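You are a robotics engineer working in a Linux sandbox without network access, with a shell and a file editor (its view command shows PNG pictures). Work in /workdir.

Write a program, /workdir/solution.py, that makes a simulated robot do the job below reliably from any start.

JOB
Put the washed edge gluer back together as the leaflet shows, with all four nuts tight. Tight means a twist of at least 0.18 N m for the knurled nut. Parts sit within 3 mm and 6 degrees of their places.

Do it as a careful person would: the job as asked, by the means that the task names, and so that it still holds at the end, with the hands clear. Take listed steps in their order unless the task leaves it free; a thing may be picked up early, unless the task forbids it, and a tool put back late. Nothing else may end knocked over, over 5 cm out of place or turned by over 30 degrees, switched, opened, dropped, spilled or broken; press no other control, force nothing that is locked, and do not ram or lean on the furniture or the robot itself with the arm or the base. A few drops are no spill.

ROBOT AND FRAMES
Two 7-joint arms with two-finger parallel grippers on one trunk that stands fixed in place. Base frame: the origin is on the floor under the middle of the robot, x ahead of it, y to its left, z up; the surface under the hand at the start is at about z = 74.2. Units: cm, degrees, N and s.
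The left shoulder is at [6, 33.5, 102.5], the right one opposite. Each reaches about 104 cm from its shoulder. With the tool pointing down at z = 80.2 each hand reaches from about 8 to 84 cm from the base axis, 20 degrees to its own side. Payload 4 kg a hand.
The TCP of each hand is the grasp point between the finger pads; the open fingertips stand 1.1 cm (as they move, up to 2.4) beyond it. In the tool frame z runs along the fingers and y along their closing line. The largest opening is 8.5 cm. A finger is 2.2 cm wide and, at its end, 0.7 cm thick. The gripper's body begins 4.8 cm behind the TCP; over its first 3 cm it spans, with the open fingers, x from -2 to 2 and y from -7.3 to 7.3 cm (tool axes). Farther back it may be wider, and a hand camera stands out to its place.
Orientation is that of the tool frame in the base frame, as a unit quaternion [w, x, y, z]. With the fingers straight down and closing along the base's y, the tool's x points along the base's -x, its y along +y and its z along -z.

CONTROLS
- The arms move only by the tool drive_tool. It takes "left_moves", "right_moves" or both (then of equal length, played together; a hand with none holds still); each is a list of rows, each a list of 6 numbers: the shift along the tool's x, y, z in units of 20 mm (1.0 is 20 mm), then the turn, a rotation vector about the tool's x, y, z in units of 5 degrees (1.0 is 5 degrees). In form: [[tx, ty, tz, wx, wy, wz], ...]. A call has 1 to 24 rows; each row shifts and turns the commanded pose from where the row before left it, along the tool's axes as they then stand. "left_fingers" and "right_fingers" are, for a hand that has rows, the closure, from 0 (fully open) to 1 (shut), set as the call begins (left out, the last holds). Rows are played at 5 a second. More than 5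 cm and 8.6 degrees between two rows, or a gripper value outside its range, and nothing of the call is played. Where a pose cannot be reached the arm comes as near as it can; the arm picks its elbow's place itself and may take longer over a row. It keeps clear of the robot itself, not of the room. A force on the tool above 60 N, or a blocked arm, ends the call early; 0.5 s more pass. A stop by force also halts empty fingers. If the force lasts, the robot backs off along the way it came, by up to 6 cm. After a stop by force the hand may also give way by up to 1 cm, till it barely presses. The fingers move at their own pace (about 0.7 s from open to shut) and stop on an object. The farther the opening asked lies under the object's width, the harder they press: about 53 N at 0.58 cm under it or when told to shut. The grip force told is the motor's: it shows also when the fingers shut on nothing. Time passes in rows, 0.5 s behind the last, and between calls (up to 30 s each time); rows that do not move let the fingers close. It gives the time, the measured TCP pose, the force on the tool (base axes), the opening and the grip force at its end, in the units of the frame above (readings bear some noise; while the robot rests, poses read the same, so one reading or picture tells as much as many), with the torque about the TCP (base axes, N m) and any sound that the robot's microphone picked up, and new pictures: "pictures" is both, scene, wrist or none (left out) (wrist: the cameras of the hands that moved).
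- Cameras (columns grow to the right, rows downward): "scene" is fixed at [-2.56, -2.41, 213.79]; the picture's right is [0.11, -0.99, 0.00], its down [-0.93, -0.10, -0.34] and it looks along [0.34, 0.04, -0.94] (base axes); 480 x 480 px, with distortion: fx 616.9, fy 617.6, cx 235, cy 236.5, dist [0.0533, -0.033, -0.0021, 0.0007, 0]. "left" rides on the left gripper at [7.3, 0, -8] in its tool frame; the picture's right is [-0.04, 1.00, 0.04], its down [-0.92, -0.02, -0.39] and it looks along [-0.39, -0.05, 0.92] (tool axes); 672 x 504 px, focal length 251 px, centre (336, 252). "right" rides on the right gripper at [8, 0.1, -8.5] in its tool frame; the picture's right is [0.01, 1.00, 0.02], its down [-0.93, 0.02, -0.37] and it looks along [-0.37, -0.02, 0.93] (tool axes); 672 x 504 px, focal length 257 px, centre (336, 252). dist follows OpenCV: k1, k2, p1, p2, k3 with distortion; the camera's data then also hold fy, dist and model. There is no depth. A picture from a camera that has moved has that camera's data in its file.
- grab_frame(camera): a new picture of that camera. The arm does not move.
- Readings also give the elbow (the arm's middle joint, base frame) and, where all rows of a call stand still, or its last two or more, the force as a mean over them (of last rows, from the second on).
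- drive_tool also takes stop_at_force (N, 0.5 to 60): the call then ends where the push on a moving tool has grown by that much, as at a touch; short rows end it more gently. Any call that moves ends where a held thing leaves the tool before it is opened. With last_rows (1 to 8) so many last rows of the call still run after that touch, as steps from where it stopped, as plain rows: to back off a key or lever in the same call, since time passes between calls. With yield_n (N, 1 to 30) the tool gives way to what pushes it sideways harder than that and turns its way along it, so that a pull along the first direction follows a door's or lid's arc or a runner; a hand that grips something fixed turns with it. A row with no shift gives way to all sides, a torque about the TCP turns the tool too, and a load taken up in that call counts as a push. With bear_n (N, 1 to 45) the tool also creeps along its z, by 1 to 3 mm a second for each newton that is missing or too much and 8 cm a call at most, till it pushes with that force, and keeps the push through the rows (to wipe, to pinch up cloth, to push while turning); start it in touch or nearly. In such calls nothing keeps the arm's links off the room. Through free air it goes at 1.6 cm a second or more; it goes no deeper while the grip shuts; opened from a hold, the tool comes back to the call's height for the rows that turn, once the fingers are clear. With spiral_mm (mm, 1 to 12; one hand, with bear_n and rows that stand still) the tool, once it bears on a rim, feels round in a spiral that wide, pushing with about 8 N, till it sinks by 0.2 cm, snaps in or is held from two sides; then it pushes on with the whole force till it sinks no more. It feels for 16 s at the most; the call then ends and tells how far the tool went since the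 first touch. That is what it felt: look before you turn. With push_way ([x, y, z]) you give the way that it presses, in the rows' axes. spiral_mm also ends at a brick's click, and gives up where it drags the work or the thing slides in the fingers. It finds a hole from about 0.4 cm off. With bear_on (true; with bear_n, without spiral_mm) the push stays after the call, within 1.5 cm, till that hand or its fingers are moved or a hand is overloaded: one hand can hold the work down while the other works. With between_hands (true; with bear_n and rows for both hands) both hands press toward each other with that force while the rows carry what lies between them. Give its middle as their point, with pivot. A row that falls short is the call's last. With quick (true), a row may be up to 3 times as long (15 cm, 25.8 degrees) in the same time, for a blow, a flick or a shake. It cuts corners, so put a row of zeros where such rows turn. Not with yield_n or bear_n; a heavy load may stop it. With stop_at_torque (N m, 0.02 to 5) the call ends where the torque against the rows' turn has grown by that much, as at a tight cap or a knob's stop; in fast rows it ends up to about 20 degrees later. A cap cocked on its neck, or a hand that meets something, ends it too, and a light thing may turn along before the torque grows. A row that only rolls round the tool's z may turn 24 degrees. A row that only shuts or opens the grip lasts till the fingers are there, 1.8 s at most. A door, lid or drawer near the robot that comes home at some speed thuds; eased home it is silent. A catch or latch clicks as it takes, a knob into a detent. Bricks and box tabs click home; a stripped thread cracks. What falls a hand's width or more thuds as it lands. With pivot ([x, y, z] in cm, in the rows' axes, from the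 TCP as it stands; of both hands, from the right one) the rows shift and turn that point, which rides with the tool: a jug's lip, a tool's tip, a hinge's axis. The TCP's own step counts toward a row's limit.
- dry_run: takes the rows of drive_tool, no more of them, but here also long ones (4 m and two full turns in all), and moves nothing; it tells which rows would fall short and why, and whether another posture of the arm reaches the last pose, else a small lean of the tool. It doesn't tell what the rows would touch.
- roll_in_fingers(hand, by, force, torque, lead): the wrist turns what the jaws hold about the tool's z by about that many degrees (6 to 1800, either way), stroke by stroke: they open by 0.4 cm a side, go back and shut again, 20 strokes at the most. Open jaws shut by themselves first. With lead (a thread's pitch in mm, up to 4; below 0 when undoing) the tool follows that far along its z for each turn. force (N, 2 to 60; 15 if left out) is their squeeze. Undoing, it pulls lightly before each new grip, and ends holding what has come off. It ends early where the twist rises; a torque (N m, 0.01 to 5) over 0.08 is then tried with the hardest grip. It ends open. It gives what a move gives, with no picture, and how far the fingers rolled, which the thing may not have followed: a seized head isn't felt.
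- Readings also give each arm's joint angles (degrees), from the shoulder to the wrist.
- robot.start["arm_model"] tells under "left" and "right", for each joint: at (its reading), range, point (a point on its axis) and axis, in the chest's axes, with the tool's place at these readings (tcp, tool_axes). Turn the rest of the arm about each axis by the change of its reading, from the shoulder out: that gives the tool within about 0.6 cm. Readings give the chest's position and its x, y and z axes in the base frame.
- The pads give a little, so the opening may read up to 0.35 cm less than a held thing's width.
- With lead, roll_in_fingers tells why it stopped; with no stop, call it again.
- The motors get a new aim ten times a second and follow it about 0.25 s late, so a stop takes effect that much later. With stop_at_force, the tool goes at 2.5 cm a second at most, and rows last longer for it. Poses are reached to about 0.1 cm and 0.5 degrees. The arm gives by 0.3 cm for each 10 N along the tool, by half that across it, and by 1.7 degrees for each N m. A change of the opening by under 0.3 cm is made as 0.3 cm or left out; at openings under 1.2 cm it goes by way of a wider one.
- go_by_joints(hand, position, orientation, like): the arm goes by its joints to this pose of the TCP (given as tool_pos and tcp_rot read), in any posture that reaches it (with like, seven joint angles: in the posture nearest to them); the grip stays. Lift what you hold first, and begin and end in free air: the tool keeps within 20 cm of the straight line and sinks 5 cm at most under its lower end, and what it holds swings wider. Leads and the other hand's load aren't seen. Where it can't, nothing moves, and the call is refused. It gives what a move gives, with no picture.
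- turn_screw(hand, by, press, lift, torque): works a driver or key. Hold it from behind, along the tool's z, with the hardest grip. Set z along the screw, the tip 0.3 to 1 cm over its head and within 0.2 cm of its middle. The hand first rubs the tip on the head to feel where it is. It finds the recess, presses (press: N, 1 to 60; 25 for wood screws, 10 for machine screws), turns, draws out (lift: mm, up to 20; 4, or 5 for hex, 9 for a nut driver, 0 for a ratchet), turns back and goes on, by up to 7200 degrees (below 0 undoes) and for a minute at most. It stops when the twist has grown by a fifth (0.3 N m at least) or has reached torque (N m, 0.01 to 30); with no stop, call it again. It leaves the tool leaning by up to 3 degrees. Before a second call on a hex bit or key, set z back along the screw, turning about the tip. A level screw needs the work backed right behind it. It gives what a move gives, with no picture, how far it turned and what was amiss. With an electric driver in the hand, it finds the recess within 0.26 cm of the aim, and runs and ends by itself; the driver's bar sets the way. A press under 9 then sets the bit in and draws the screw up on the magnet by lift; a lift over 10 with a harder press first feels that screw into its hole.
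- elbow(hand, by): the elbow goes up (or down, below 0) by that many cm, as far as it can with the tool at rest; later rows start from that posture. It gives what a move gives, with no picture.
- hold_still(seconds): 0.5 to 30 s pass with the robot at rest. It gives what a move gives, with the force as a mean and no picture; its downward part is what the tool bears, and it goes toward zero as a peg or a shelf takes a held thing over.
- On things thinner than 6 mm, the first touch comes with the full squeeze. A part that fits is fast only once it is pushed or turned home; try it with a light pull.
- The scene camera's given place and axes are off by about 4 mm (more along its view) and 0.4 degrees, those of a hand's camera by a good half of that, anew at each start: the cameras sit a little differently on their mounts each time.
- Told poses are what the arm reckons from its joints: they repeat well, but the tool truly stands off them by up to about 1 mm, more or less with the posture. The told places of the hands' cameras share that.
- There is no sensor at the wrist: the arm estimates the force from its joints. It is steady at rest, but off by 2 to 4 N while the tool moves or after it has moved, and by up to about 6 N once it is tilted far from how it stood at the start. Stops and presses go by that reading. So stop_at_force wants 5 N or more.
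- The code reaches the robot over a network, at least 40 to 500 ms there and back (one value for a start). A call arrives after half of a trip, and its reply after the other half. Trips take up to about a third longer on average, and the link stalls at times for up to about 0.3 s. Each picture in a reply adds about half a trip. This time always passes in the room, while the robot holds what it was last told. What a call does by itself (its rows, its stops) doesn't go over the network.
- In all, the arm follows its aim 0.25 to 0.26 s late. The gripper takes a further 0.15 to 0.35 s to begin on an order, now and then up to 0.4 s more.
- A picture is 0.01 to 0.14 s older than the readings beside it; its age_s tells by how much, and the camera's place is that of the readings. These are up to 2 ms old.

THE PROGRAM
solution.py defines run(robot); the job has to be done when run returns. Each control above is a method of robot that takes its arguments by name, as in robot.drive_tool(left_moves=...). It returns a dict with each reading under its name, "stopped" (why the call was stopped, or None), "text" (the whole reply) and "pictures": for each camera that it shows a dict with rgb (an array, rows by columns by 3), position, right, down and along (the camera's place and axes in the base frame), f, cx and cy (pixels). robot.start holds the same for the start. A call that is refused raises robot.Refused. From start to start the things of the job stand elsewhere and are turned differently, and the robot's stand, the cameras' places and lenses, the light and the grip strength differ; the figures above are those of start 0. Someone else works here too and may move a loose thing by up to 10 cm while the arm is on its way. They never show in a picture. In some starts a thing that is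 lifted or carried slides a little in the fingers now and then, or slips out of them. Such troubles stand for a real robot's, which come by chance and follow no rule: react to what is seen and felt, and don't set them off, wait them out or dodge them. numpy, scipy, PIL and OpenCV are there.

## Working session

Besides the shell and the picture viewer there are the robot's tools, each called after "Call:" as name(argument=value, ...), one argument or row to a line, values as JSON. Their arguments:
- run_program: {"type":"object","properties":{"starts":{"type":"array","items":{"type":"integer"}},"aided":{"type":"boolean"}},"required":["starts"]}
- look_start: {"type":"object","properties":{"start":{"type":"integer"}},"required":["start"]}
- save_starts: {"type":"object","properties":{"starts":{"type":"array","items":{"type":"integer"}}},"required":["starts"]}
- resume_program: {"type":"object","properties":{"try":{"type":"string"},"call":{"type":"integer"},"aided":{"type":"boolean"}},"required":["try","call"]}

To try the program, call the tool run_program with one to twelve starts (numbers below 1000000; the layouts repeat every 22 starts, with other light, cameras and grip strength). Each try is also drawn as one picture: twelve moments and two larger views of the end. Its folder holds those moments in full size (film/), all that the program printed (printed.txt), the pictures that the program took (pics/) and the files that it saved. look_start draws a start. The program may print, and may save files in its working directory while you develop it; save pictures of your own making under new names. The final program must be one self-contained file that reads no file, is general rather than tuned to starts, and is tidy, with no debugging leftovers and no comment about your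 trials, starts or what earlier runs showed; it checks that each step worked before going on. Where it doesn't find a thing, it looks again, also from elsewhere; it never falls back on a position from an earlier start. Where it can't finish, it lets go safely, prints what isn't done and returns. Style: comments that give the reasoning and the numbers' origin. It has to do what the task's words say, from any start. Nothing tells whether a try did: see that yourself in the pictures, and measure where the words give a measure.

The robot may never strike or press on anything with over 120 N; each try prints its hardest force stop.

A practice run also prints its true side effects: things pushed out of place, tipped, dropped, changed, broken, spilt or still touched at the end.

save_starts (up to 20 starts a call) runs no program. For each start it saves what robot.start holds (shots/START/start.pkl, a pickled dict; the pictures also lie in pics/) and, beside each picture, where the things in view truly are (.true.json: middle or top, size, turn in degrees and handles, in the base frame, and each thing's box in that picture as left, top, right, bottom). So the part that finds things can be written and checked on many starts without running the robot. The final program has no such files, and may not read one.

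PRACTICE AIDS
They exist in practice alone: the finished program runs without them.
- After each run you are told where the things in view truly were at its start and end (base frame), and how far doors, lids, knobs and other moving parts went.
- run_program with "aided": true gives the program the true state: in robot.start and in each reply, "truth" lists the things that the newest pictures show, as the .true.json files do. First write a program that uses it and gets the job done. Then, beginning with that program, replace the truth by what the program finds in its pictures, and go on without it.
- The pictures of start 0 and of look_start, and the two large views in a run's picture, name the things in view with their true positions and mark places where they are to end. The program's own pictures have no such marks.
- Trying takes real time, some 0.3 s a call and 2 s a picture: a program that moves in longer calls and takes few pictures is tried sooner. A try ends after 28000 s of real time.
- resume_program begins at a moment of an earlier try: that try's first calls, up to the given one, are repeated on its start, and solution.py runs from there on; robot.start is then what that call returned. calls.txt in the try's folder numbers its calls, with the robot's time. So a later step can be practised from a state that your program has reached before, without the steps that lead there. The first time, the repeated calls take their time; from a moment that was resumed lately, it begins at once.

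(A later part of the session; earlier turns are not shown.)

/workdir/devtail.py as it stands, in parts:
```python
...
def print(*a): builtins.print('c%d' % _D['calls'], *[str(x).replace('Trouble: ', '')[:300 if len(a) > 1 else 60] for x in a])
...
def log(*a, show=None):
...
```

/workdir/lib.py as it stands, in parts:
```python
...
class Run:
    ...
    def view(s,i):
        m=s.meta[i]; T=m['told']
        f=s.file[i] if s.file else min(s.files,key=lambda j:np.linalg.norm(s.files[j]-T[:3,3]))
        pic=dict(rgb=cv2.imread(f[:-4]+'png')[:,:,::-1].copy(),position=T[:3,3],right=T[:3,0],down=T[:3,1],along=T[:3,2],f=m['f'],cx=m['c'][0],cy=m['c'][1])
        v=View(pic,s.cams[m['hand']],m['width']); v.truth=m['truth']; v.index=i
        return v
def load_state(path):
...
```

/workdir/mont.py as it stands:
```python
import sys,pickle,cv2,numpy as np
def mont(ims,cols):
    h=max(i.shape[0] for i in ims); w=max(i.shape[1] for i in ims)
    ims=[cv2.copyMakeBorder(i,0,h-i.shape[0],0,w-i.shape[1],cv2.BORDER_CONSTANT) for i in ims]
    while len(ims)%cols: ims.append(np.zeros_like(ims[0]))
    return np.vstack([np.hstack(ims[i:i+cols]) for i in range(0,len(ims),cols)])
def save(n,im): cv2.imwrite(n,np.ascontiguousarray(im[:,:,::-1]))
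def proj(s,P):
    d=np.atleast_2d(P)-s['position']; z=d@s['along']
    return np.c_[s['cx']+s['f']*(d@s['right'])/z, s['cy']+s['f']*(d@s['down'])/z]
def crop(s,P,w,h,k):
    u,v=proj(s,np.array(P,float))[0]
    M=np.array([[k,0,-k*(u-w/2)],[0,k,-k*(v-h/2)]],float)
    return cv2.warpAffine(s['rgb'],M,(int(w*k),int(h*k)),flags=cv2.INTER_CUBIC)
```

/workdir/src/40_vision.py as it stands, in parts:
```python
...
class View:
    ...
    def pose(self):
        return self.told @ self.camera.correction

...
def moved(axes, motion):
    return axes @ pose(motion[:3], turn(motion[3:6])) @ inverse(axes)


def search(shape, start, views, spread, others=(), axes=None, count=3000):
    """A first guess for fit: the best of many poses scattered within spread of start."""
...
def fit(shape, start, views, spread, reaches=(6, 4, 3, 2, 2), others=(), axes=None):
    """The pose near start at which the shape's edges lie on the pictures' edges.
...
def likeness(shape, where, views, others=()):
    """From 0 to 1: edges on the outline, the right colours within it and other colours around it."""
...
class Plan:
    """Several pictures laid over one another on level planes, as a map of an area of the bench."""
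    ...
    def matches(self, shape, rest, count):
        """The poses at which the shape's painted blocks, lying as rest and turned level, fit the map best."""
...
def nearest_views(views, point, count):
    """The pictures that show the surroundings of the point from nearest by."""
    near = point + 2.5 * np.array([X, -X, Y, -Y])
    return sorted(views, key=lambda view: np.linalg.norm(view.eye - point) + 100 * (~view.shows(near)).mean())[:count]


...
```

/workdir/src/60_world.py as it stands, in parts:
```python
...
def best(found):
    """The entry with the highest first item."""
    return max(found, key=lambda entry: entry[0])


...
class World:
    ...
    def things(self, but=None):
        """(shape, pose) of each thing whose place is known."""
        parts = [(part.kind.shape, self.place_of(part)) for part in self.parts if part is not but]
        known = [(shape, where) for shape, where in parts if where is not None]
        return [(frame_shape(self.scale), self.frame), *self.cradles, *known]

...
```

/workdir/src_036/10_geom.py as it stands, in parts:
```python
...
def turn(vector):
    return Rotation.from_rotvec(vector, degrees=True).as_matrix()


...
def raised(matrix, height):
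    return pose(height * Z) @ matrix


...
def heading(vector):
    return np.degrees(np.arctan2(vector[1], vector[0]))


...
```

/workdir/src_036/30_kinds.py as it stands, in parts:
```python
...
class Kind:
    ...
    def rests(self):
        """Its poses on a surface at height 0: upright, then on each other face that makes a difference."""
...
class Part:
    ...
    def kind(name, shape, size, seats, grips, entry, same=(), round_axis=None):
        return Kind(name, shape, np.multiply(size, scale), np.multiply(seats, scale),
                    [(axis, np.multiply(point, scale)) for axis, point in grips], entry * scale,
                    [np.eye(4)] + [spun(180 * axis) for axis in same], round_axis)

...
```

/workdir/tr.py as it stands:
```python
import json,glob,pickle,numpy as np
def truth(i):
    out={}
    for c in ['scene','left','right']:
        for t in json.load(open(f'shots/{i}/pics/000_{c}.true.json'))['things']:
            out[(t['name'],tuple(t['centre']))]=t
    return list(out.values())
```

```bash
cd /workdir && cat > t27.py <<'E'
"""roller recognition accuracy"""
from lib import *
from multiprocessing import Pool
def rec2(kind, guess, views, others, mode):
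    found, tries = [], [(0, [1.2, 1.2, 0, 0, 3, 25]), (0.8, [1.2, 1.2, 0.9, 0, 12, 25])]
    for yaw, (lift, wide) in itertools.product((0, 180), tries):
        axes = pose(guess[:3, 3] + lift * Z, turn(heading(guess[:3, 0]) * Z))
        start = search(kind.shape, moved(axes, np.r_[lift * Z, yaw * Z]) @ guess, views, wide, others, axes)
        axes = pose(start[:3, 3], turn(heading(start[:3, 0]) * Z))
        if mode>=1:
            start = search(kind.shape, start, views, np.divide(wide,3), others, axes)
            axes = pose(start[:3, 3], turn(heading(start[:3, 0]) * Z))
        where = fit(kind.shape, start, views, [1, 1, 0.5 if lift or mode<2 else 0.02, 0, 5, 6], (4, 3, 2, 2) if mode<3 else (3,2,2,2), others, axes)
        found.append((likeness(kind.shape, where, views, others), where))
    return best(found)
def one(name):
    try:
        R=Run(name); f=glob.glob(R.dir+'/state_4[0-9].pkl')[0]; w,_=load_state(f); c=int(f[-6:-4])
    except Exception as e: return name+' -'
    V=[R.view(k) for k in R.meta if k<=c]; O=w.things()[:1]; K=w.kinds[1]
    t=[t for v in V for t in v.truth or [] if t['name']==K.name][-1]
    ax=turn(t['yaw']*Z)[:,0]; true=np.array(t['centre'])-0.77*w.scale*ax
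    g=min(Plan(V,true[:2]-14,true[:2]+14).matches(K.shape,raised(K.rests()[0],w.bench),7),key=lambda g:np.linalg.norm(g[:3,3]-true))
    s='%s h%.1f g%.1f'%(name,true[2]-w.bench,np.linalg.norm((g[:3,3]-true)[:2])); near=nearest_views(V,g[:3,3],4)
    for mode in range(4):
        l,T=rec2(K,g,near,O,mode); s+=' | %.2f xy%.2f z%+.2f'%(l,np.linalg.norm((T[:3,3]-true)[:2]),T[2,3]-true[2])
    return s
if __name__=='__main__':
    names=[d[5:] for d in sorted(glob.glob('runs/0*')) if glob.glob(d+'/end.pkl') and d[5:8] in sys.argv[1:]]
    for s in Pool(2).imap(one,names): print(s,flush=True)
E
grep -n "def versus" -A16 devtail.py; time python t27.py 036 023 028
```

```text
29:def versus(kind, T):
30-    c = apply(T, np.array({'glue roller': (.75, 0, 0), 'glue wiper': (0, -.295, 0)}.get(kind.name, (0, 0, 0))) * kind.shape.scale)
31-    d = [t for t in _D.get('all', [])[-250:][::-1] if t['name'] == kind.name]
32-    if not d: return ''
33-    t = min(d, key=lambda t: np.linalg.norm(c - t['centre']))
34-    return _f(c - t['centre']) + (' yaw %d tilt %d' % (t['yaw'], t['tilt']) if t['tilt'] or len(kind.symmetries) == 1 else '')
35-class Spy:
36-    def __init__(s, r): s.r = r; s.start = r.start; s.Refused = r.Refused
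37-    def __getattr__(s, n):
38-        def call(**k):
39-            _D['calls'] += 1; out = getattr(s.r, n)(**k); _D['t'] = out.get('time_s', _D['t']); _D['truth'] = out.get('truth') or _D.get('truth'); _D.setdefault('all', []).extend(out.get('truth') or [])
40-            snd = [l for l in out['text'].splitlines() if 'sound' in l or 'heard' in l]
41-            if out.get('stopped') and 'as much as' not in out['stopped'] and 'twist' not in out['stopped'] or snd: log('   !', n, str(out.get('stopped'))[:110], *snd)
42-            return out
43-        return call
44-_look = Arm.look
45-def _look2(self):
023_start11 h2.3 g0.3 | 0.72 xy0.08 z-0.08 | 0.72 xy0.08 z-0.09 | 0.72 xy0.08 z-0.10 | 0.72 xy0.08 z-0.09
023_start14 h3.0 g0.2 | 0.84 xy0.06 z-0.11 | 0.84 xy0.06 z-0.11 | 0.84 xy0.06 z-0.11 | 0.84 xy0.06 z-0.12
023_start16 h2.5 g0.2 | 0.79 xy0.10 z+0.10 | 0.79 xy0.11 z+0.10 | 0.79 xy0.10 z+0.10 | 0.79 xy0.11 z+0.11
023_start17 h2.2 g0.0 | 0.84 xy0.06 z-0.15 | 0.84 xy0.07 z-0.15 | 0.84 xy0.07 z-0.15 | 0.85 xy0.06 z-0.14
023_start18 h2.2 g0.2 | 0.80 xy0.13 z-0.09 | 0.80 xy0.13 z-0.09 | 0.80 xy0.13 z-0.08 | 0.80 xy0.13 z-0.08
023_start19 h3.1 g0.3 | 0.82 xy0.08 z-0.17 | 0.82 xy0.08 z-0.23 | 0.82 xy0.08 z-0.23 | 0.80 xy0.07 z-0.31
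023_start20 h2.1 g0.2 | 0.85 xy0.12 z-0.03 | 0.85 xy0.13 z-0.04 | 0.85 xy0.13 z-0.04 | 0.85 xy0.13 z-0.04
023_start21 h2.1 g0.2 | 0.77 xy0.06 z-0.10 | 0.77 xy0.06 z-0.10 | 0.78 xy0.05 z-0.07 | 0.77 xy0.05 z-0.06
023_start4 h3.1 g0.2 | 0.77 xy0.10 z+0.11 | 0.77 xy0.10 z+0.11 | 0.77 xy0.10 z+0.11 | 0.77 xy0.10 z+0.11
023_start5 h2.1 g0.3 | 0.82 xy0.06 z-0.04 | 0.82 xy0.06 z-0.04 | 0.82 xy0.06 z-0.04 | 0.82 xy0.06 z-0.04
028_start1 h2.8 g0.8 | 0.80 xy0.09 z+0.01 | 0.80 xy0.10 z+0.01 | 0.80 xy0.10 z+0.01 | 0.80 xy0.10 z+0.01
028_start10 h2.2 g0.3 | 0.80 xy0.03 z-0.02 | 0.80 xy0.03 z-0.02 | 0.80 xy0.03 z-0.02 | 0.80 xy0.03 z-0.02
028_start12 h2.8 g0.6 | 0.71 xy0.11 z+0.07 | 0.71 xy0.12 z+0.08 | 0.71 xy0.12 z+0.08 | 0.71 xy0.12 z+0.06
028_start15 h2.2 g0.2 | 0.89 xy0.04 z-0.08 | 0.88 xy0.04 z-0.08 | 0.88 xy0.04 z-0.08 | 0.89 xy0.04 z-0.08
028_start17 h2.2 g0.0 | 0.84 xy0.06 z-0.14 | 0.84 xy0.06 z-0.15 | 0.84 xy0.06 z-0.11 | 0.84 xy0.06 z-0.11
028_start4 h3.2 g0.0 | 0.80 xy0.03 z-0.03 | 0.79 xy0.03 z-0.02 | 0.79 xy0.03 z-0.02 | 0.80 xy0.03 z-0.02
028_start6 h2.2 g0.3 | 0.81 xy0.12 z-0.06 | 0.81 xy0.12 z-0.06 | 0.81 xy0.14 z-0.08 | 0.81 xy0.14 z-0.08
028_start9 h2.6 g0.6 | 0.74 xy0.21 z-0.18 | 0.75 xy0.09 z+0.18 | 0.75 xy0.09 z+0.18 | 0.75 xy0.09 z+0.19
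036_start46 h3.1 g0.3 | 0.82 xy0.02 z-0.10 | 0.82 xy0.04 z-0.08 | 0.81 xy0.04 z-0.03 | 0.81 xy0.04 z-0.03
036_start49 h2.1 g0.2 | 0.78 xy0.04 z-0.11 | 0.78 xy0.04 z-0.10 | 0.78 xy0.04 z-0.11 | 0.78 xy0.04 z-0.11
036_start54 h2.3 g0.3 | 0.84 xy0.04 z-0.12 | 0.84 xy0.05 z-0.10 | 0.84 xy0.04 z-0.17 | 0.84 xy0.04 z-0.17
036_start55 h2.3 g0.6 | 0.76 xy0.19 z-0.13 | 0.77 xy0.19 z-0.14 | 0.77 xy0.18 z-0.13 | 0.77 xy0.19 z-0.13
036_start56 h2.8 g0.6 | 0.72 xy0.06 z-0.16 | 0.73 xy0.05 z-0.14 | 0.73 xy0.05 z-0.14 | 0.72 xy0.06 z-0.15
036_start57 h3.1 g0.2 | 0.76 xy0.06 z-0.09 | 0.76 xy0.06 z-0.09 | 0.76 xy0.06 z-0.09 | 0.77 xy0.05 z-0.09
036_start58 h3.0 g0.4 | 0.81 xy0.17 z-0.10 | 0.81 xy0.17 z-0.10 | 0.81 xy0.17 z-0.10 | 0.81 xy0.19 z-0.11
036_start59 h2.1 g0.0 | 0.81 xy0.05 z+0.04 | 0.81 xy0.05 z+0.04 | 0.81 xy0.04 z-0.02 | 0.81 xy0.04 z-0.02
036_start60 h2.5 g1.7 | 0.72 xy0.16 z-0.17 | 0.79 xy0.07 z+0.01 | 0.79 xy0.07 z+0.02 | 0.70 xy0.07 z-0.09
036_start62 h2.1 g0.3 | 0.77 xy0.02 z+0.03 | 0.77 xy0.02 z+0.03 | 0.77 xy0.02 z+0.02 | 0.77 xy0.02 z+0.03
real	1m44.087s
user	3m17.006s
sys	0m8.508s
```

```bash
cd /workdir && cat > t28.py <<'E'
import glob,re,sys
for f in sorted(glob.glob('runs/%s*/log.txt'%sys.argv[1])):
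    cur=[]
    for l in open(f).read().splitlines()+['']:
        if '  roll ' in l:
            m=re.search(r'roll \[(\S+) (\S+) (\S+)\] (\S+) (\S+) (.*)',l); t=re.findall(r'(\d\.\d+) N m',m.group(6))
            cur.append('%d%s%s'%(float(m.group(4)),'s' if m.group(5)=='True' else '','('+(t[0] if t else 'T')+')' if 'twist' in m.group(6) else '' if m.group(6)=='None' else '['+m.group(6)[:30]+']'))
        elif cur and '!' not in l: print(f[5:16],' '.join(c for c in cur if c!='540'),' n540=%d'%cur.count('540')); cur=[]
E
python t28.py 036; grep -h " roll " runs/036_start54/log.txt | grep twist | head -3 | cut -c1-260
```

```text
036_start46 231(T) 1s(T)  n540=3
036_start46 87(T) 10s(T)  n540=3
036_start46 247(T) 0s(T)  n540=3
036_start46 222(T) 2s(T)  n540=3
036_start49 272(T) 2s(T)  n540=3
036_start49 41(T) 10s(T)  n540=3
036_start49 279(T) 1s(T)  n540=3
036_start49 252(T) 1s(T)  n540=3
036_start54 356(T) 1s(T)  n540=3
036_start54 373(T) 1s(T)  n540=2
036_start54 350(T) 1s(T)  n540=3
036_start54 340(T) 11s(T)  n540=3
036_start55 513(T) 1s(T)  n540=3
036_start55 95(T) 10s(T)  n540=3
036_start55 505(T) 1s(T)  n540=3
036_start55 507(T) 1s(T)  n540=3
036_start56 382(T) 1s(T)  n540=3
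036_start56 482(T) 1s(T)  n540=2
036_start56 381(T) 1s(T)  n540=3
036_start56 362(T) 1s(T)  n540=3
036_start57 326(T) 2s(T)  n540=4
036_start57 181(T) 7s(T)  n540=4
036_start57 329(T) 2s(T)  n540=4
036_start57 329(T) 20s(T)  n540=4
036_start58 243(T) 10s(T)  n540=3
036_start58 87(T) 11s(T)  n540=3
036_start58 265(T) 1s(T)  n540=3
036_start58 253(T) 2s(T)  n540=3
036_start59 85(T) 10s(T)  n540=3
036_start59 335(T) 1s(T)  n540=2
036_start59 71(T) 1s(T)  n540=3
036_start59 68(T) 1s(T)  n540=3
036_start60 434(T) 90s 2(T) 90s 32(T)  n540=3
036_start60 190(T) 2s(T)  n540=3
036_start60 457(T) 1s(T)  n540=3
036_start60 455(T) 61s(T)  n540=3
036_start62 366(T) 1s(T)  n540=4
036_start62 481(T) 1s(T)  n540=3
036_start62 356(T) 1s(T)  n540=4
036_start62 364(T) 1s(T)  n540=4
c261 874s  roll [-0.10 0.01 0.02] 356.00 False the twist at the wrist rose to the torque asked for
c263 888s  roll [-0.02 -0.06 0.03] 1.00 True the twist at the wrist rose to the torque asked for
c332 1258s  roll [-0.02 -0.01 0.10] 373.00 False the twist at the wrist rose to the torque asked for
```

```bash
cd /workdir && for f in runs/0{15,21,23,28,36}_*/log.txt; do echo -n "$(basename $(dirname $f)):$(grep -h ' width 2.[345]' $f | tail -1 | awk '{print $NF}') "; done; echo; grep -n -A14 "threaded" runs/036_start60/log.txt | head -5 | cut -c1-150; awk '{c=substr($1,2)+0; if(c>=255&&c<=295)print}' runs/036_start60/log.txt | cut -c1-170; python t28.py 02 | grep -v -E "^\S+ [0-9]+\(T\) [0-9]{1,2}s\(T\)  "
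```

```text
015_start12:92.90 015_start13:40.70 015_start14: 015_start15:66.30 015_start3:56.80 015_start5: 015_start6:58.80 015_start7:91.60 015_start8:57.00 015_start9:62.70 021_start11: 021_start14: 021_start15: 021_start16: 021_start17: 021_start18: 021_start19: 021_start20: 021_start21: 021_start5: 023_start11:49.20 023_start14:66.70 023_start16:69.00 023_start17:62.40 023_start18:67.80 023_start19:34.40 023_start20:39.80 023_start21:47.10 023_start4:58.10 023_start5:64.40 028_start1:74.60 028_start10:71.80 028_start12:92.60 028_start15:65.40 028_start17:62.80 028_start4: 028_start6:58.40 028_start9:62.40 036_start46:95.80 036_start49:94.30 036_start54:86.40 036_start55:67.20 036_start56:47.10 036_start57:94.40 036_start58:68.30 036_start59:90.50 036_start60:43.10 036_start62:62.90 
175:c303 1011s INJECT threaded
176-c305 1016s TROUBLE left on stud
177-c306 1018s --- checkpoint, real 1249 s
178-c319 1058s tumbled [0.25 0.28 0.29 0.34 0.34 0.83] <[49.21 -8.59 85.35] yaw 169.4 tilt 0.5> vs truth [0.01 0.01 0.05]
179-c332 1114s  way_round [48 54 315 312 315 319 63 66]
c255 651s  width 2.39 2.44 42.70
c256 651s  held kept [0.00 0.02 -0.03] 0.01 [0.89 0.84 0.77] like 0.93 w -0.05 vs truth [0.02 0.02 0.05] #55
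c257 655s  lifted [-0.30 -0.30 -1.00]
c257 655s  carry 15.23
c261 664s  held kept [0.00 0.00 0.04] 0.01 [0.95 0.90 0.77] like 0.94 w -0.05 vs truth [0.03 -0.01 0.03] #56
c261 664s  frame [0.02 0.01 0.01] 0.02 0.69 #57
c264 672s  thread [-0.14 -0.07 0.27] rose 0.00 [-2.10 -0.80 -8.50]
c266 717s  roll [-0.12 -0.01 0.45] 540.00 False None
c268 763s  roll [-0.09 0.02 -0.01] 540.00 False None
c270 809s  roll [-0.13 -0.02 -0.04] 540.00 False None
c272 861s  roll [-0.16 0.03 -0.09] 434.00 False the twist at the wrist rose to the torque asked for
c274 878s  roll [-0.14 0.06 0.02] 90.00 True None
c276 892s  roll [-0.05 -0.18 0.24] 2.00 False the twist at the wrist rose to the torque asked for
c278 917s  roll [-0.12 -0.02 0.03] 90.00 True None
c280 932s  roll [-0.14 -0.03 0.15] 32.00 False the twist at the wrist rose to the torque asked for
c285 939s  frame [-0.01 0.02 0.02] 0.02 0.78 #58
c285 939s  check  [-0.01 -0.02 0.00] 0.03 0.93 vs truth [0.03 0.01 -0.04] #59
c285 939s --- checkpoint, real 1166 s
c285 939s plan knurled nut 3.39 right <[-0.00 -0.00 2.05] yaw 180.0 tilt 180.0> 
c289 954s take knurled nut right moved [0.01 0.00] like 0.92 vs truth [0.03 -0.05 0.03] #60
c291 960s  down [-0.06 -0.01 0.01]
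c292 962s  width 2.44 2.44 42.70
c293 962s  held kept [0.00 0.01 -0.02] 0.07 [0.92 0.87 0.77] like 0.95 w -0.00 vs truth [0.04 -0.06 0.05] #61
c294 966s  lifted [-1.30 -0.40 -2.20]
c294 966s  carry 15.17Traceback (most recent call last):
  File "/workdir/t28.py", line 6, in <module>
    m=re.search(r'roll \[(\S+) (\S+) (\S+)\] (\S+) (\S+) (.*)',l); t=re.findall(r'(\d\.\d+) N m',m.group(6))
                                                                                                 ^^^^^^^
AttributeError: 'NoneType' object has no attribute 'group'
```

```bash
cd /workdir && for r in 023_start19 023_start20 023_start21 023_start11; do python t28.py $r; done; grep -h " roll " runs/015_start13/log.txt | grep -v "540.00 False None" | cut -c1-130; head -c 1500 runs/029_start47/calls.txt; grep -c roll_in runs/029_*/calls.txt
```

```text
c226 582s  roll [-0.05 0.02 0.54] 540.00 False
c228 629s  roll [-0.02 0.00 0.02] 540.00 False
c230 676s  roll [0.05 -0.05 0.02] 540.00 False
c232 723s  roll [-0.02 -0.03 0.02] 540.00 False
c234 766s  roll [-0.02 -0.01 0.04] 432.00 False
c236 778s  roll [-0.02 -0.01 0.02] 1.00 True
c257 864s  roll [-0.04 0.01 0.63] 540.00 False
c259 912s  roll [-0.12 0.05 -0.04] 540.00 False
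c261 958s  roll [-0.11 -0.01 0.02] 540.00 False
c263 1006s  roll [-0.04 0.03 0.17] 540.00 False
c265 1050s  roll [-0.09 0.02 0.07] 482.00 False
c267 1063s  roll [-0.08 0.02 0.05] 8.00 True
c289 1150s  roll [0.16 0.06 0.76] 540.00 False
c291 1196s  roll [0.12 0.12 0.07] 540.00 False
c293 1242s  roll [0.20 0.02 0.15] 540.00 False
c295 1289s  roll [0.10 0.03 0.06] 540.00 False
c297 1341s  roll [0.20 -0.01 0.06] 441.00 False
c299 1353s  roll [0.14 0.05 0.07] 1.00 True
c356 1544s  roll [0.09 -0.13 0.77] 540.00 False
c358 1590s  roll [0.11 -0.12 0.00] 540.00 False
c360 1637s  roll [0.08 -0.16 0.01] 540.00 False
c362 1684s  roll [0.08 -0.12 0.11] 540.00 False
c364 1726s  roll [0.12 -0.15 0.03] 430.00 False
c366 1739s  roll [0.01 -0.02 -0.01] 2.00 True
1 8.4 s go_by_joints
2 17.0 s go_by_joints
3 17.1 s grab_frame
4 19.0 s go_by_joints
5 19.2 s grab_frame
6 21.4 s go_by_joints
7 21.5 s grab_frame
8 23.6 s go_by_joints
9 23.7 s grab_frame
10 25.7 s go_by_joints
11 25.8 s grab_frame
12 28.7 s go_by_joints
13 28.8 s grab_frame
14 31.1 s go_by_joints
15 31.2 s grab_frame
16 33.1 s go_by_joints
17 33.3 s grab_frame
18 35.3 s go_by_joints
19 35.5 s grab_frame
20 37.4 s go_by_joints
21 37.5 s grab_frame
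22 39.4 s go_by_joints
23 39.6 s grab_frame
24 42.4 s go_by_joints
25 42.6 s grab_frame
26 52.0 s go_by_joints
27 53.9 s drive_tool
28 54.0 s grab_frame
29 60.1 s go_by_joints
30 60.3 s grab_frame
31 66.4 s go_by_joints
32 66.6 s grab_frame
33 68.5 s drive_tool
34 74.8 s go_by_joints
35 81.0 s go_by_joints
36 82.9 s drive_tool
37 83.0 s grab_frame
38 89.2 s go_by_joints
39 89.3 s grab_frame
40 95.5 s go_by_joints
41 95.6 s grab_frame
42 127.5 s drive_tool
43 129.7 s drive_tool
44 136.5 s go_by_joints
45 142.9 s go_by_joints
46 145.2 s drive_tool
47 145.3 s grab_frame
48 147.1 s drive_tool
49 150.1 s drive_tool
50 152.4 s drive_tool
51 152.5 s grab_frame
52 156.8 s drive_tool
53 158.6 s drive_tool
54 161.7 s go_by_joints
55 162.8 s drive_tool
56 162.9 s grab_frame
57 168.1 s drive_tool
58 171.2 s drive_tool
59 173.6 s drive_tool
60 176.3 s drive_tool
61 176.4 s grab_frame
62 178.4 s drive_tool
63 178.6 s grab_frame
64 181.4 s drive_tool
65 192.4 s go_by_joints
66 194.6 s drive_tool
67 194.8 s grab_frame
68 196.6 s drive_tool
69 199.runs/029_start44/calls.txt:21
runs/029_start45/calls.txt:24
runs/029_start46/calls.txt:26
runs/029_start47/calls.txt:20
runs/029_start48/calls.txt:20
runs/029_start49/calls.txt:20
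runs/029_start50/calls.txt:24
runs/029_start51/calls.txt:20
runs/029_start53/calls.txt:24Traceback (most recent call last):
  File "/workdir/t28.py", line 6, in <module>
    m=re.search(r'roll \[(\S+) (\S+) (\S+)\] (\S+) (\S+) (.*)',l); t=re.findall(r'(\d\.\d+) N m',m.group(6))
                                                                                                 ^^^^^^^
AttributeError: 'NoneType' object has no attribute 'group'
Traceback (most recent call last):
  File "/workdir/t28.py", line 6, in <module>
    m=re.search(r'roll \[(\S+) (\S+) (\S+)\] (\S+) (\S+) (.*)',l); t=re.findall(r'(\d\.\d+) N m',m.group(6))
                                                                                                 ^^^^^^^
AttributeError: 'NoneType' object has no attribute 'group'
Traceback (most recent call last):
  File "/workdir/t28.py", line 6, in <module>
    m=re.search(r'roll \[(\S+) (\S+) (\S+)\] (\S+) (\S+) (.*)',l); t=re.findall(r'(\d\.\d+) N m',m.group(6))
                                                                                                 ^^^^^^^
AttributeError: 'NoneType' object has no attribute 'group'
Traceback (most recent call last):
  File "/workdir/t28.py", line 6, in <module>
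    m=re.search(r'roll \[(\S+) (\S+) (\S+)\] (\S+) (\S+) (.*)',l); t=re.findall(r'(\d\.\d+) N m',m.group(6))
                                                                                                 ^^^^^^^
AttributeError: 'NoneType' object has no attribute 'group'
```

```bash
cd /workdir && python final.py; wc solution.py; cat src/10_geom.py src/20_shapes.py
```

```text
undefined set() unused set() set()
written 1714 lines
 1714 11459 92006 solution.py
"""Puts the edge gluer together in the leaflet's order and tightens its four nuts.

The hand cameras survey the bench. Colours give rough places, and models of the parts' edges give
exact poses. Each part is looked at again just before it is gripped, measured in the fingers
against the frame, lowered by feel, and checked in its seat. A part that was moved or has slipped
out is looked for anew and, if it has fallen over, stood upright first.
"""
import contextlib
import dataclasses
import functools
import itertools

import cv2
import numpy as np
from scipy import ndimage
from scipy.spatial.transform import Rotation

# ----------------------------------------------------------------------------------------------
# Poses: 4 x 4 matrices, lengths in cm, angles in degrees
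# ----------------------------------------------------------------------------------------------
X, Y, Z = np.eye(3)


def turn(vector):
    return Rotation.from_rotvec(vector, degrees=True).as_matrix()


def turn_vector(matrix):
    return Rotation.from_matrix(matrix).as_rotvec(degrees=True)


def pose(position=(0, 0, 0), rotation=np.eye(3)):
    matrix = np.eye(4)
    matrix[:3, :3], matrix[:3, 3] = rotation, position
    return matrix


def spun(vector):
    return pose(rotation=turn(vector))


def inverse(matrix):
    return pose(-matrix[:3, :3].T @ matrix[:3, 3], matrix[:3, :3].T)


def apply(matrix, points):
    return np.asarray(points, float) @ matrix[:3, :3].T + matrix[:3, 3]


def raised(matrix, height):
    return pose(height * Z) @ matrix


def backed(tool, distance):
    return tool @ pose(-distance * Z)


def unit(vectors):
    return vectors / np.maximum(np.linalg.norm(vectors, axis=-1, keepdims=True), 1e-9)


def wrap(angle):
    return (angle + 180) % 360 - 180


def heading(vector):
    return np.degrees(np.arctan2(vector[1], vector[0]))


def angle_between(a, b):
    return np.degrees(np.arccos(np.clip(unit(a) @ unit(b), -1, 1)))


def turn_between(a, b):
    return unit(np.cross(a, b)) * angle_between(a, b)


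def between(start, goal, count):
    """Poses at even steps along the straight way; the last one is the goal."""
    step = inverse(start) @ goal
    return [start @ pose(share * step[:3, 3], turn(share * turn_vector(step[:3, :3])))
            for share in np.arange(1, count + 1) / count]


def gap(a, b):
    """Distance and angle between two poses."""
    return np.linalg.norm(a[:3, 3] - b[:3, 3]), np.linalg.norm(turn_vector(a[:3, :3].T @ b[:3, :3]))


# ----------------------------------------------------------------------------------------------
# Shapes. The gluer's measures were triangulated from hand-camera pictures and are given for a
# base plate of 17 x 21 cm; all parts share one scale factor, which is measured on the frame.
# ----------------------------------------------------------------------------------------------
class Shape:
    """A thing as boxes and rods, which hide and collide, and as points along its sharp edges."""

    def __init__(self, scale=1.0, step=0.16):
        self.scale, self.step = scale, step
        self.boxes, self.rods, self.paints = [], [], []
        self.points, self.tangents = np.zeros((0, 3)), np.zeros((0, 3))

    def _add(self, points, tangents):
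        self.points = np.vstack([self.points, points * self.scale])
        self.tangents = np.vstack([self.tangents, np.broadcast_to(tangents, points.shape)])

    def _along(self, length, least=1):
        count = max(least, int(length / self.step))
        return (np.arange(count)[:, None] + 0.5) / count

    def line(self, start, end):
        way = np.subtract(end, start, dtype=float)
        self._add(start + way * self._along(np.linalg.norm(way)), unit(way))
        return self

    def ring(self, axis, centre, radius, arc=(0, 360)):
        start, end = np.radians(arc)
        angle = start + (end - start) * self._along((end - start) * radius, 16)
        u, v = np.eye(3)[(axis + 1) % 3], np.eye(3)[(axis + 2) % 3]
        self._add(centre + radius * (np.cos(angle) * u + np.sin(angle) * v), np.cos(angle) * v - np.sin(angle) * u)
        return self

    def box(self, xs, ys, zs, edges=True):
        spans = np.sort([xs, ys, zs]).astype(float)
        self.boxes.append(spans.T * self.scale)
        for axis in range(3 * edges):
            for a, b in itertools.product(spans[(axis + 1) % 3], spans[(axis + 2) % 3]):
                self.line(*(np.roll([end, a, b], axis) for end in spans[axis]))
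        return self

    def rod(self, axis, centre, radius, span, rims=(0, 1)):
        self.rods.append((axis, np.multiply(centre, self.scale), radius * self.scale, np.multiply(span, self.scale)))
        for end in rims:
            self.ring(axis, centre + np.eye(3)[axis] * span[end], radius)
        return self

    def groove(self, xs, z, arc, radius=0.56):
        """A half-round seat for a roller's shaft, across a face at height z."""
        x, y, height = (self.points / self.scale).T
        keep = (x < min(xs) - 0.01) | (x > max(xs) + 0.01) | (np.hypot(y, height - z) > radius)
        self.points, self.tangents = self.points[keep], self.tangents[keep]
        for x, y in zip(xs, (-radius, radius)):
            self.ring(0, (x, 0, z), radius, arc).line((xs[0], y, z), (xs[1], y, z))
        return self

    def paint(self, colour, xs, ys, zs):
        """Marks a block inside the thing whose picture must have this colour."""
        self.paints.append((colour, np.transpose([xs, ys, zs]) * self.scale))
        return self

    def outline(self, eye):
        """The edge points that can be seen from eye, with their directions."""
        points, tangents = [self.points], [self.tangents]
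        for axis, centre, radius, span in self.rods:
            way = np.eye(3)[axis]
            out = (eye - centre) * (1 - way)
            cosine = min(radius / max(np.linalg.norm(out), 1e-6), 1.0)
            along = span[0] + (span[1] - span[0]) * self._along(span[1] - span[0])
            for side in (-1, 1):
                limb = cosine * unit(out) + side * np.sqrt(1 - cosine ** 2) * np.cross(way, unit(out))
                points.append(centre + radius * limb + along * way)
                tangents.append(np.broadcast_to(way, points[-1].shape))
        points, tangents = np.vstack(points), np.vstack(tangents)
        seen = ~self.hides(points, eye, -0.02)
        return points[seen], tangents[seen]

    def hides(self, points, eye, margin):
        """Which points have the shape, grown by margin, between them and eye."""
        ray = eye - points
        ray[np.abs(ray) < 1e-9] = 1e-9
        hidden = np.zeros(len(points), bool)
        for low, high in self.boxes:
            a, b = (low - margin - points) / ray, (high + margin - points) / ray
            hidden |= np.minimum(a, b).max(1).clip(0) < np.maximum(a, b).min(1).clip(None, 1)
        for axis, centre, radius, span in self.rods:
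            start, way = np.delete(points - centre, axis, 1), np.delete(ray, axis, 1)
            square, half = (way ** 2).sum(1), (start * way).sum(1)
            root = np.sqrt((half ** 2 - square * ((start ** 2).sum(1) - (radius + margin) ** 2)).clip(0))
            ends = (span + [-margin, margin] - points[:, [axis]]) / ray[:, [axis]]
            hidden |= (np.maximum((-half - root) / square, ends.min(1)).clip(0)
                       < np.minimum((root - half) / square, ends.max(1)).clip(None, 1))
        return hidden

    def distance(self, points):
        """About how far each point lies outside the shape; below 0 inside."""
        found = [np.maximum(low - points, points - high).max(1) for low, high in self.boxes]
        for axis, centre, radius, span in self.rods:
            across = np.linalg.norm(np.delete(points - centre, axis, 1), axis=1) - radius
            found.append(np.max([across, span[0] - points[:, axis], points[:, axis] - span[1]], axis=0))
        return np.min(found, axis=0)


def both(half):
    return -half, half


def lattice(low, high, step):
    axes = [np.linspace(a, b, int(np.ceil((b - a) / step)) + 1) for a, b in zip(low, high)]
    return np.stack(np.meshgrid(*axes, indexing="ij"), -1).reshape(-1, len(axes))


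def finger_tip(width):
    """How far the fingertips stand beyond the TCP: they swing on 5.75 cm links, from 1.1 cm when open."""
    return np.sqrt(5.75 ** 2 - (width / 2 - 0.55) ** 2) - 3.3


@functools.lru_cache(None)
def gripper_shape(width, with_camera=False):
    shape, half, tip = Shape(step=0.35), width / 2, finger_tip(width)
    for side in (-1, 1):
        # Pad, finger, knuckle and links as (half breadth, inner y, outer y, z from, z to).
        for x, inner, outer, low, high in ((1.1, half, half + 0.72, tip - 3.75, tip),
                                           (0.8, half, half + 1.35, tip - 4.2, tip - 0.55),
                                           (1.4, half, half + 3.1, tip - 6.0, tip - 4.1),
                                           (2.0, 0.5, half + 3.7, -7.0, tip - 6.0)):
            shape.box(both(x), (side * inner, side * outer), (low, high))
    shape.box(both(2.0), both(max(6.4, half + 3)), (-9.5, -6.0))
    if with_camera:
        shape.box((-5.3, 4.6), both(4.6), (-20, -8.2)).box((4.6, 10.2), both(2.0), (-20, -6.8))
        shape.rod(2, 0 * Z, 7.5, (-38, -22))
    return shape


def pads_shape(width):
    """The edges of the open finger pads that the hand's own camera sees."""
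    shape = Shape(step=0.1)
    for side in (-1, 1):
        inner, outer = side * (width / 2 + 0.01), side * (width / 2 + 0.74)
        shape.line((1.02, outer, -2.4), (1.02, outer, 0.7)).line((-1.08, inner, -2), (-1.08, inner, 0.7))
        shape.line((-0.7, inner, 1.1), (0.7, inner, 1.1))
        shape.line((1.02, inner + side * 0.2, -2.57), (1.02, outer - side * 0.1, -2.57))
    return shape


# The frame's axes: x along the rollers toward the handwheel, y from the feed table to the
# delivery table, z up from the bench.
PLATE_TOP, CHEEK_TOP, PEDESTAL_TOP, POCKET_FLOOR, STUD_TOP = 1.33, 5.05, 6.31, 4.54, 10.86
STUD_X, STUD_Y, PIN_X, PIN_YS, WIPER_Y = 6.3, 2.6, -1.9, (6.31, 8.81), 3.35
FEED_PIN_TOP, DELIVERY_PIN_TOP = 8.38, 7.11
OVER_ALL = STUD_TOP + 2.5
THREAD_PITCH = 1.25  # mm


@functools.lru_cache(2)
def frame_shape(scale):
    shape = Shape(scale, 0.25).box(both(8.5), both(10.5), (0, PLATE_TOP))
    for side, pin_top in ((-1, FEED_PIN_TOP), (1, DELIVERY_PIN_TOP)):
        cheek, pocket = (side * 5.52, side * 7.08), (side * 4.23, side * 5.0)
        shape.box(cheek, both(3.48), (PLATE_TOP, CHEEK_TOP)).groove(cheek, CHEEK_TOP, (180, 360))
        for end in (-1, 1):
            stud = np.array([side * STUD_X, end * STUD_Y, 0])
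            shape.rod(2, stud, 0.28, (CHEEK_TOP, STUD_TOP - 0.15), rims=[0])
            shape.ring(2, stud + STUD_TOP * Z, 0.2).ring(2, stud + 9.82 * Z, 0.29)
            shape.box((side * 2.31, side * 3.3), (end * 2.97, end * 3.5), (PLATE_TOP, 1.9))
        shape.box((side * 3.87, side * 4.42), both(1.2), (PLATE_TOP, 1.9))
        # The wiper's pocket: a post, the two prongs of its fork and an end stop.
        shape.box(pocket, (2.3, 4.4), (PLATE_TOP, POCKET_FLOOR), edges=False)
        shape.box(pocket, (2.3, 2.57), (PLATE_TOP, 5.46)).box(pocket, (4.13, 4.4), (PLATE_TOP, 5.46))
        shape.box((side * 5.11, side * 5.43), (3.65, 4.4), (PLATE_TOP, 5.46))
        shape.box((side * 1.94, -side * 2.44), (side * 5.57, side * 9.57), (PLATE_TOP, PEDESTAL_TOP))
        for y in PIN_YS:
            pin = np.array([PIN_X, side * y, 0])
            shape.rod(2, pin, 0.22, (PEDESTAL_TOP, pin_top - 0.1), rims=[0]).ring(2, pin + pin_top * Z, 0.12)
    return shape.paint("green", both(8.5), both(10.5), (1, PLATE_TOP))


def cradle_shape(scale):
    """The wooden rest on which, or in which, the rollers may lie."""
    shape = Shape(scale, 0.25).box(both(6.2), both(5.2), (-1.76, -1.26))
    for side in (-1, 1):
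        shape.box(both(6.2), (side * 3.92, side * 4.72), (-1.26, 1.76))
    return shape.paint("wood", both(6.2), both(4.9), both(1.5))


def drilled_bar(scale, size, holes, radius, colour):
    half = np.divide(size, 2)
    shape = Shape(scale).box(*map(both, half)).paint(colour, *map(both, half))
    for (x, y), z in itertools.product(holes, both(half[2])):
        shape.ring(2, (x, y, z), radius)
    return shape


def pan_shape(scale):
    shape = Shape(scale).box(both(3.6), both(2.7), (-1.5, -1.3), edges=False)
    for side in (-1, 1):
        shape.box((side * 3.5, side * 3.8), both(2.7), (-1.5, 1.43), edges=False)
        shape.box(both(3.6), (side * 2.6, side * 2.9), (-1.5, 1.43), edges=False)
        # Only the straight stretches of rim and foot: the corners are round.
        for x, y, z in ((3.81, 2.91, 1.43), (3.5, 2.6, 1.43), (3.8, 2.9, -1.37)):
            shape.line((side * x, -2.4, z), (side * x, 2.4, z)).line((-3.3, side * y, z), (3.3, side * y, z))
    return shape.paint("grey", both(3.75), both(2.85), both(1.5))


def roller_shape(scale, radius, colour):
    centre = np.zeros(3)
    shape = Shape(scale).rod(0, centre, radius, both(2.96)).rod(0, centre, 0.45, both(7.5))
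    for side in (-1, 1):
        shape.rod(0, centre, 0.7, np.sort([side * 5.12, side * 5.28]))
    return shape.paint(colour, both(2.8), both(0.95 * radius), both(0.3 * radius))
```

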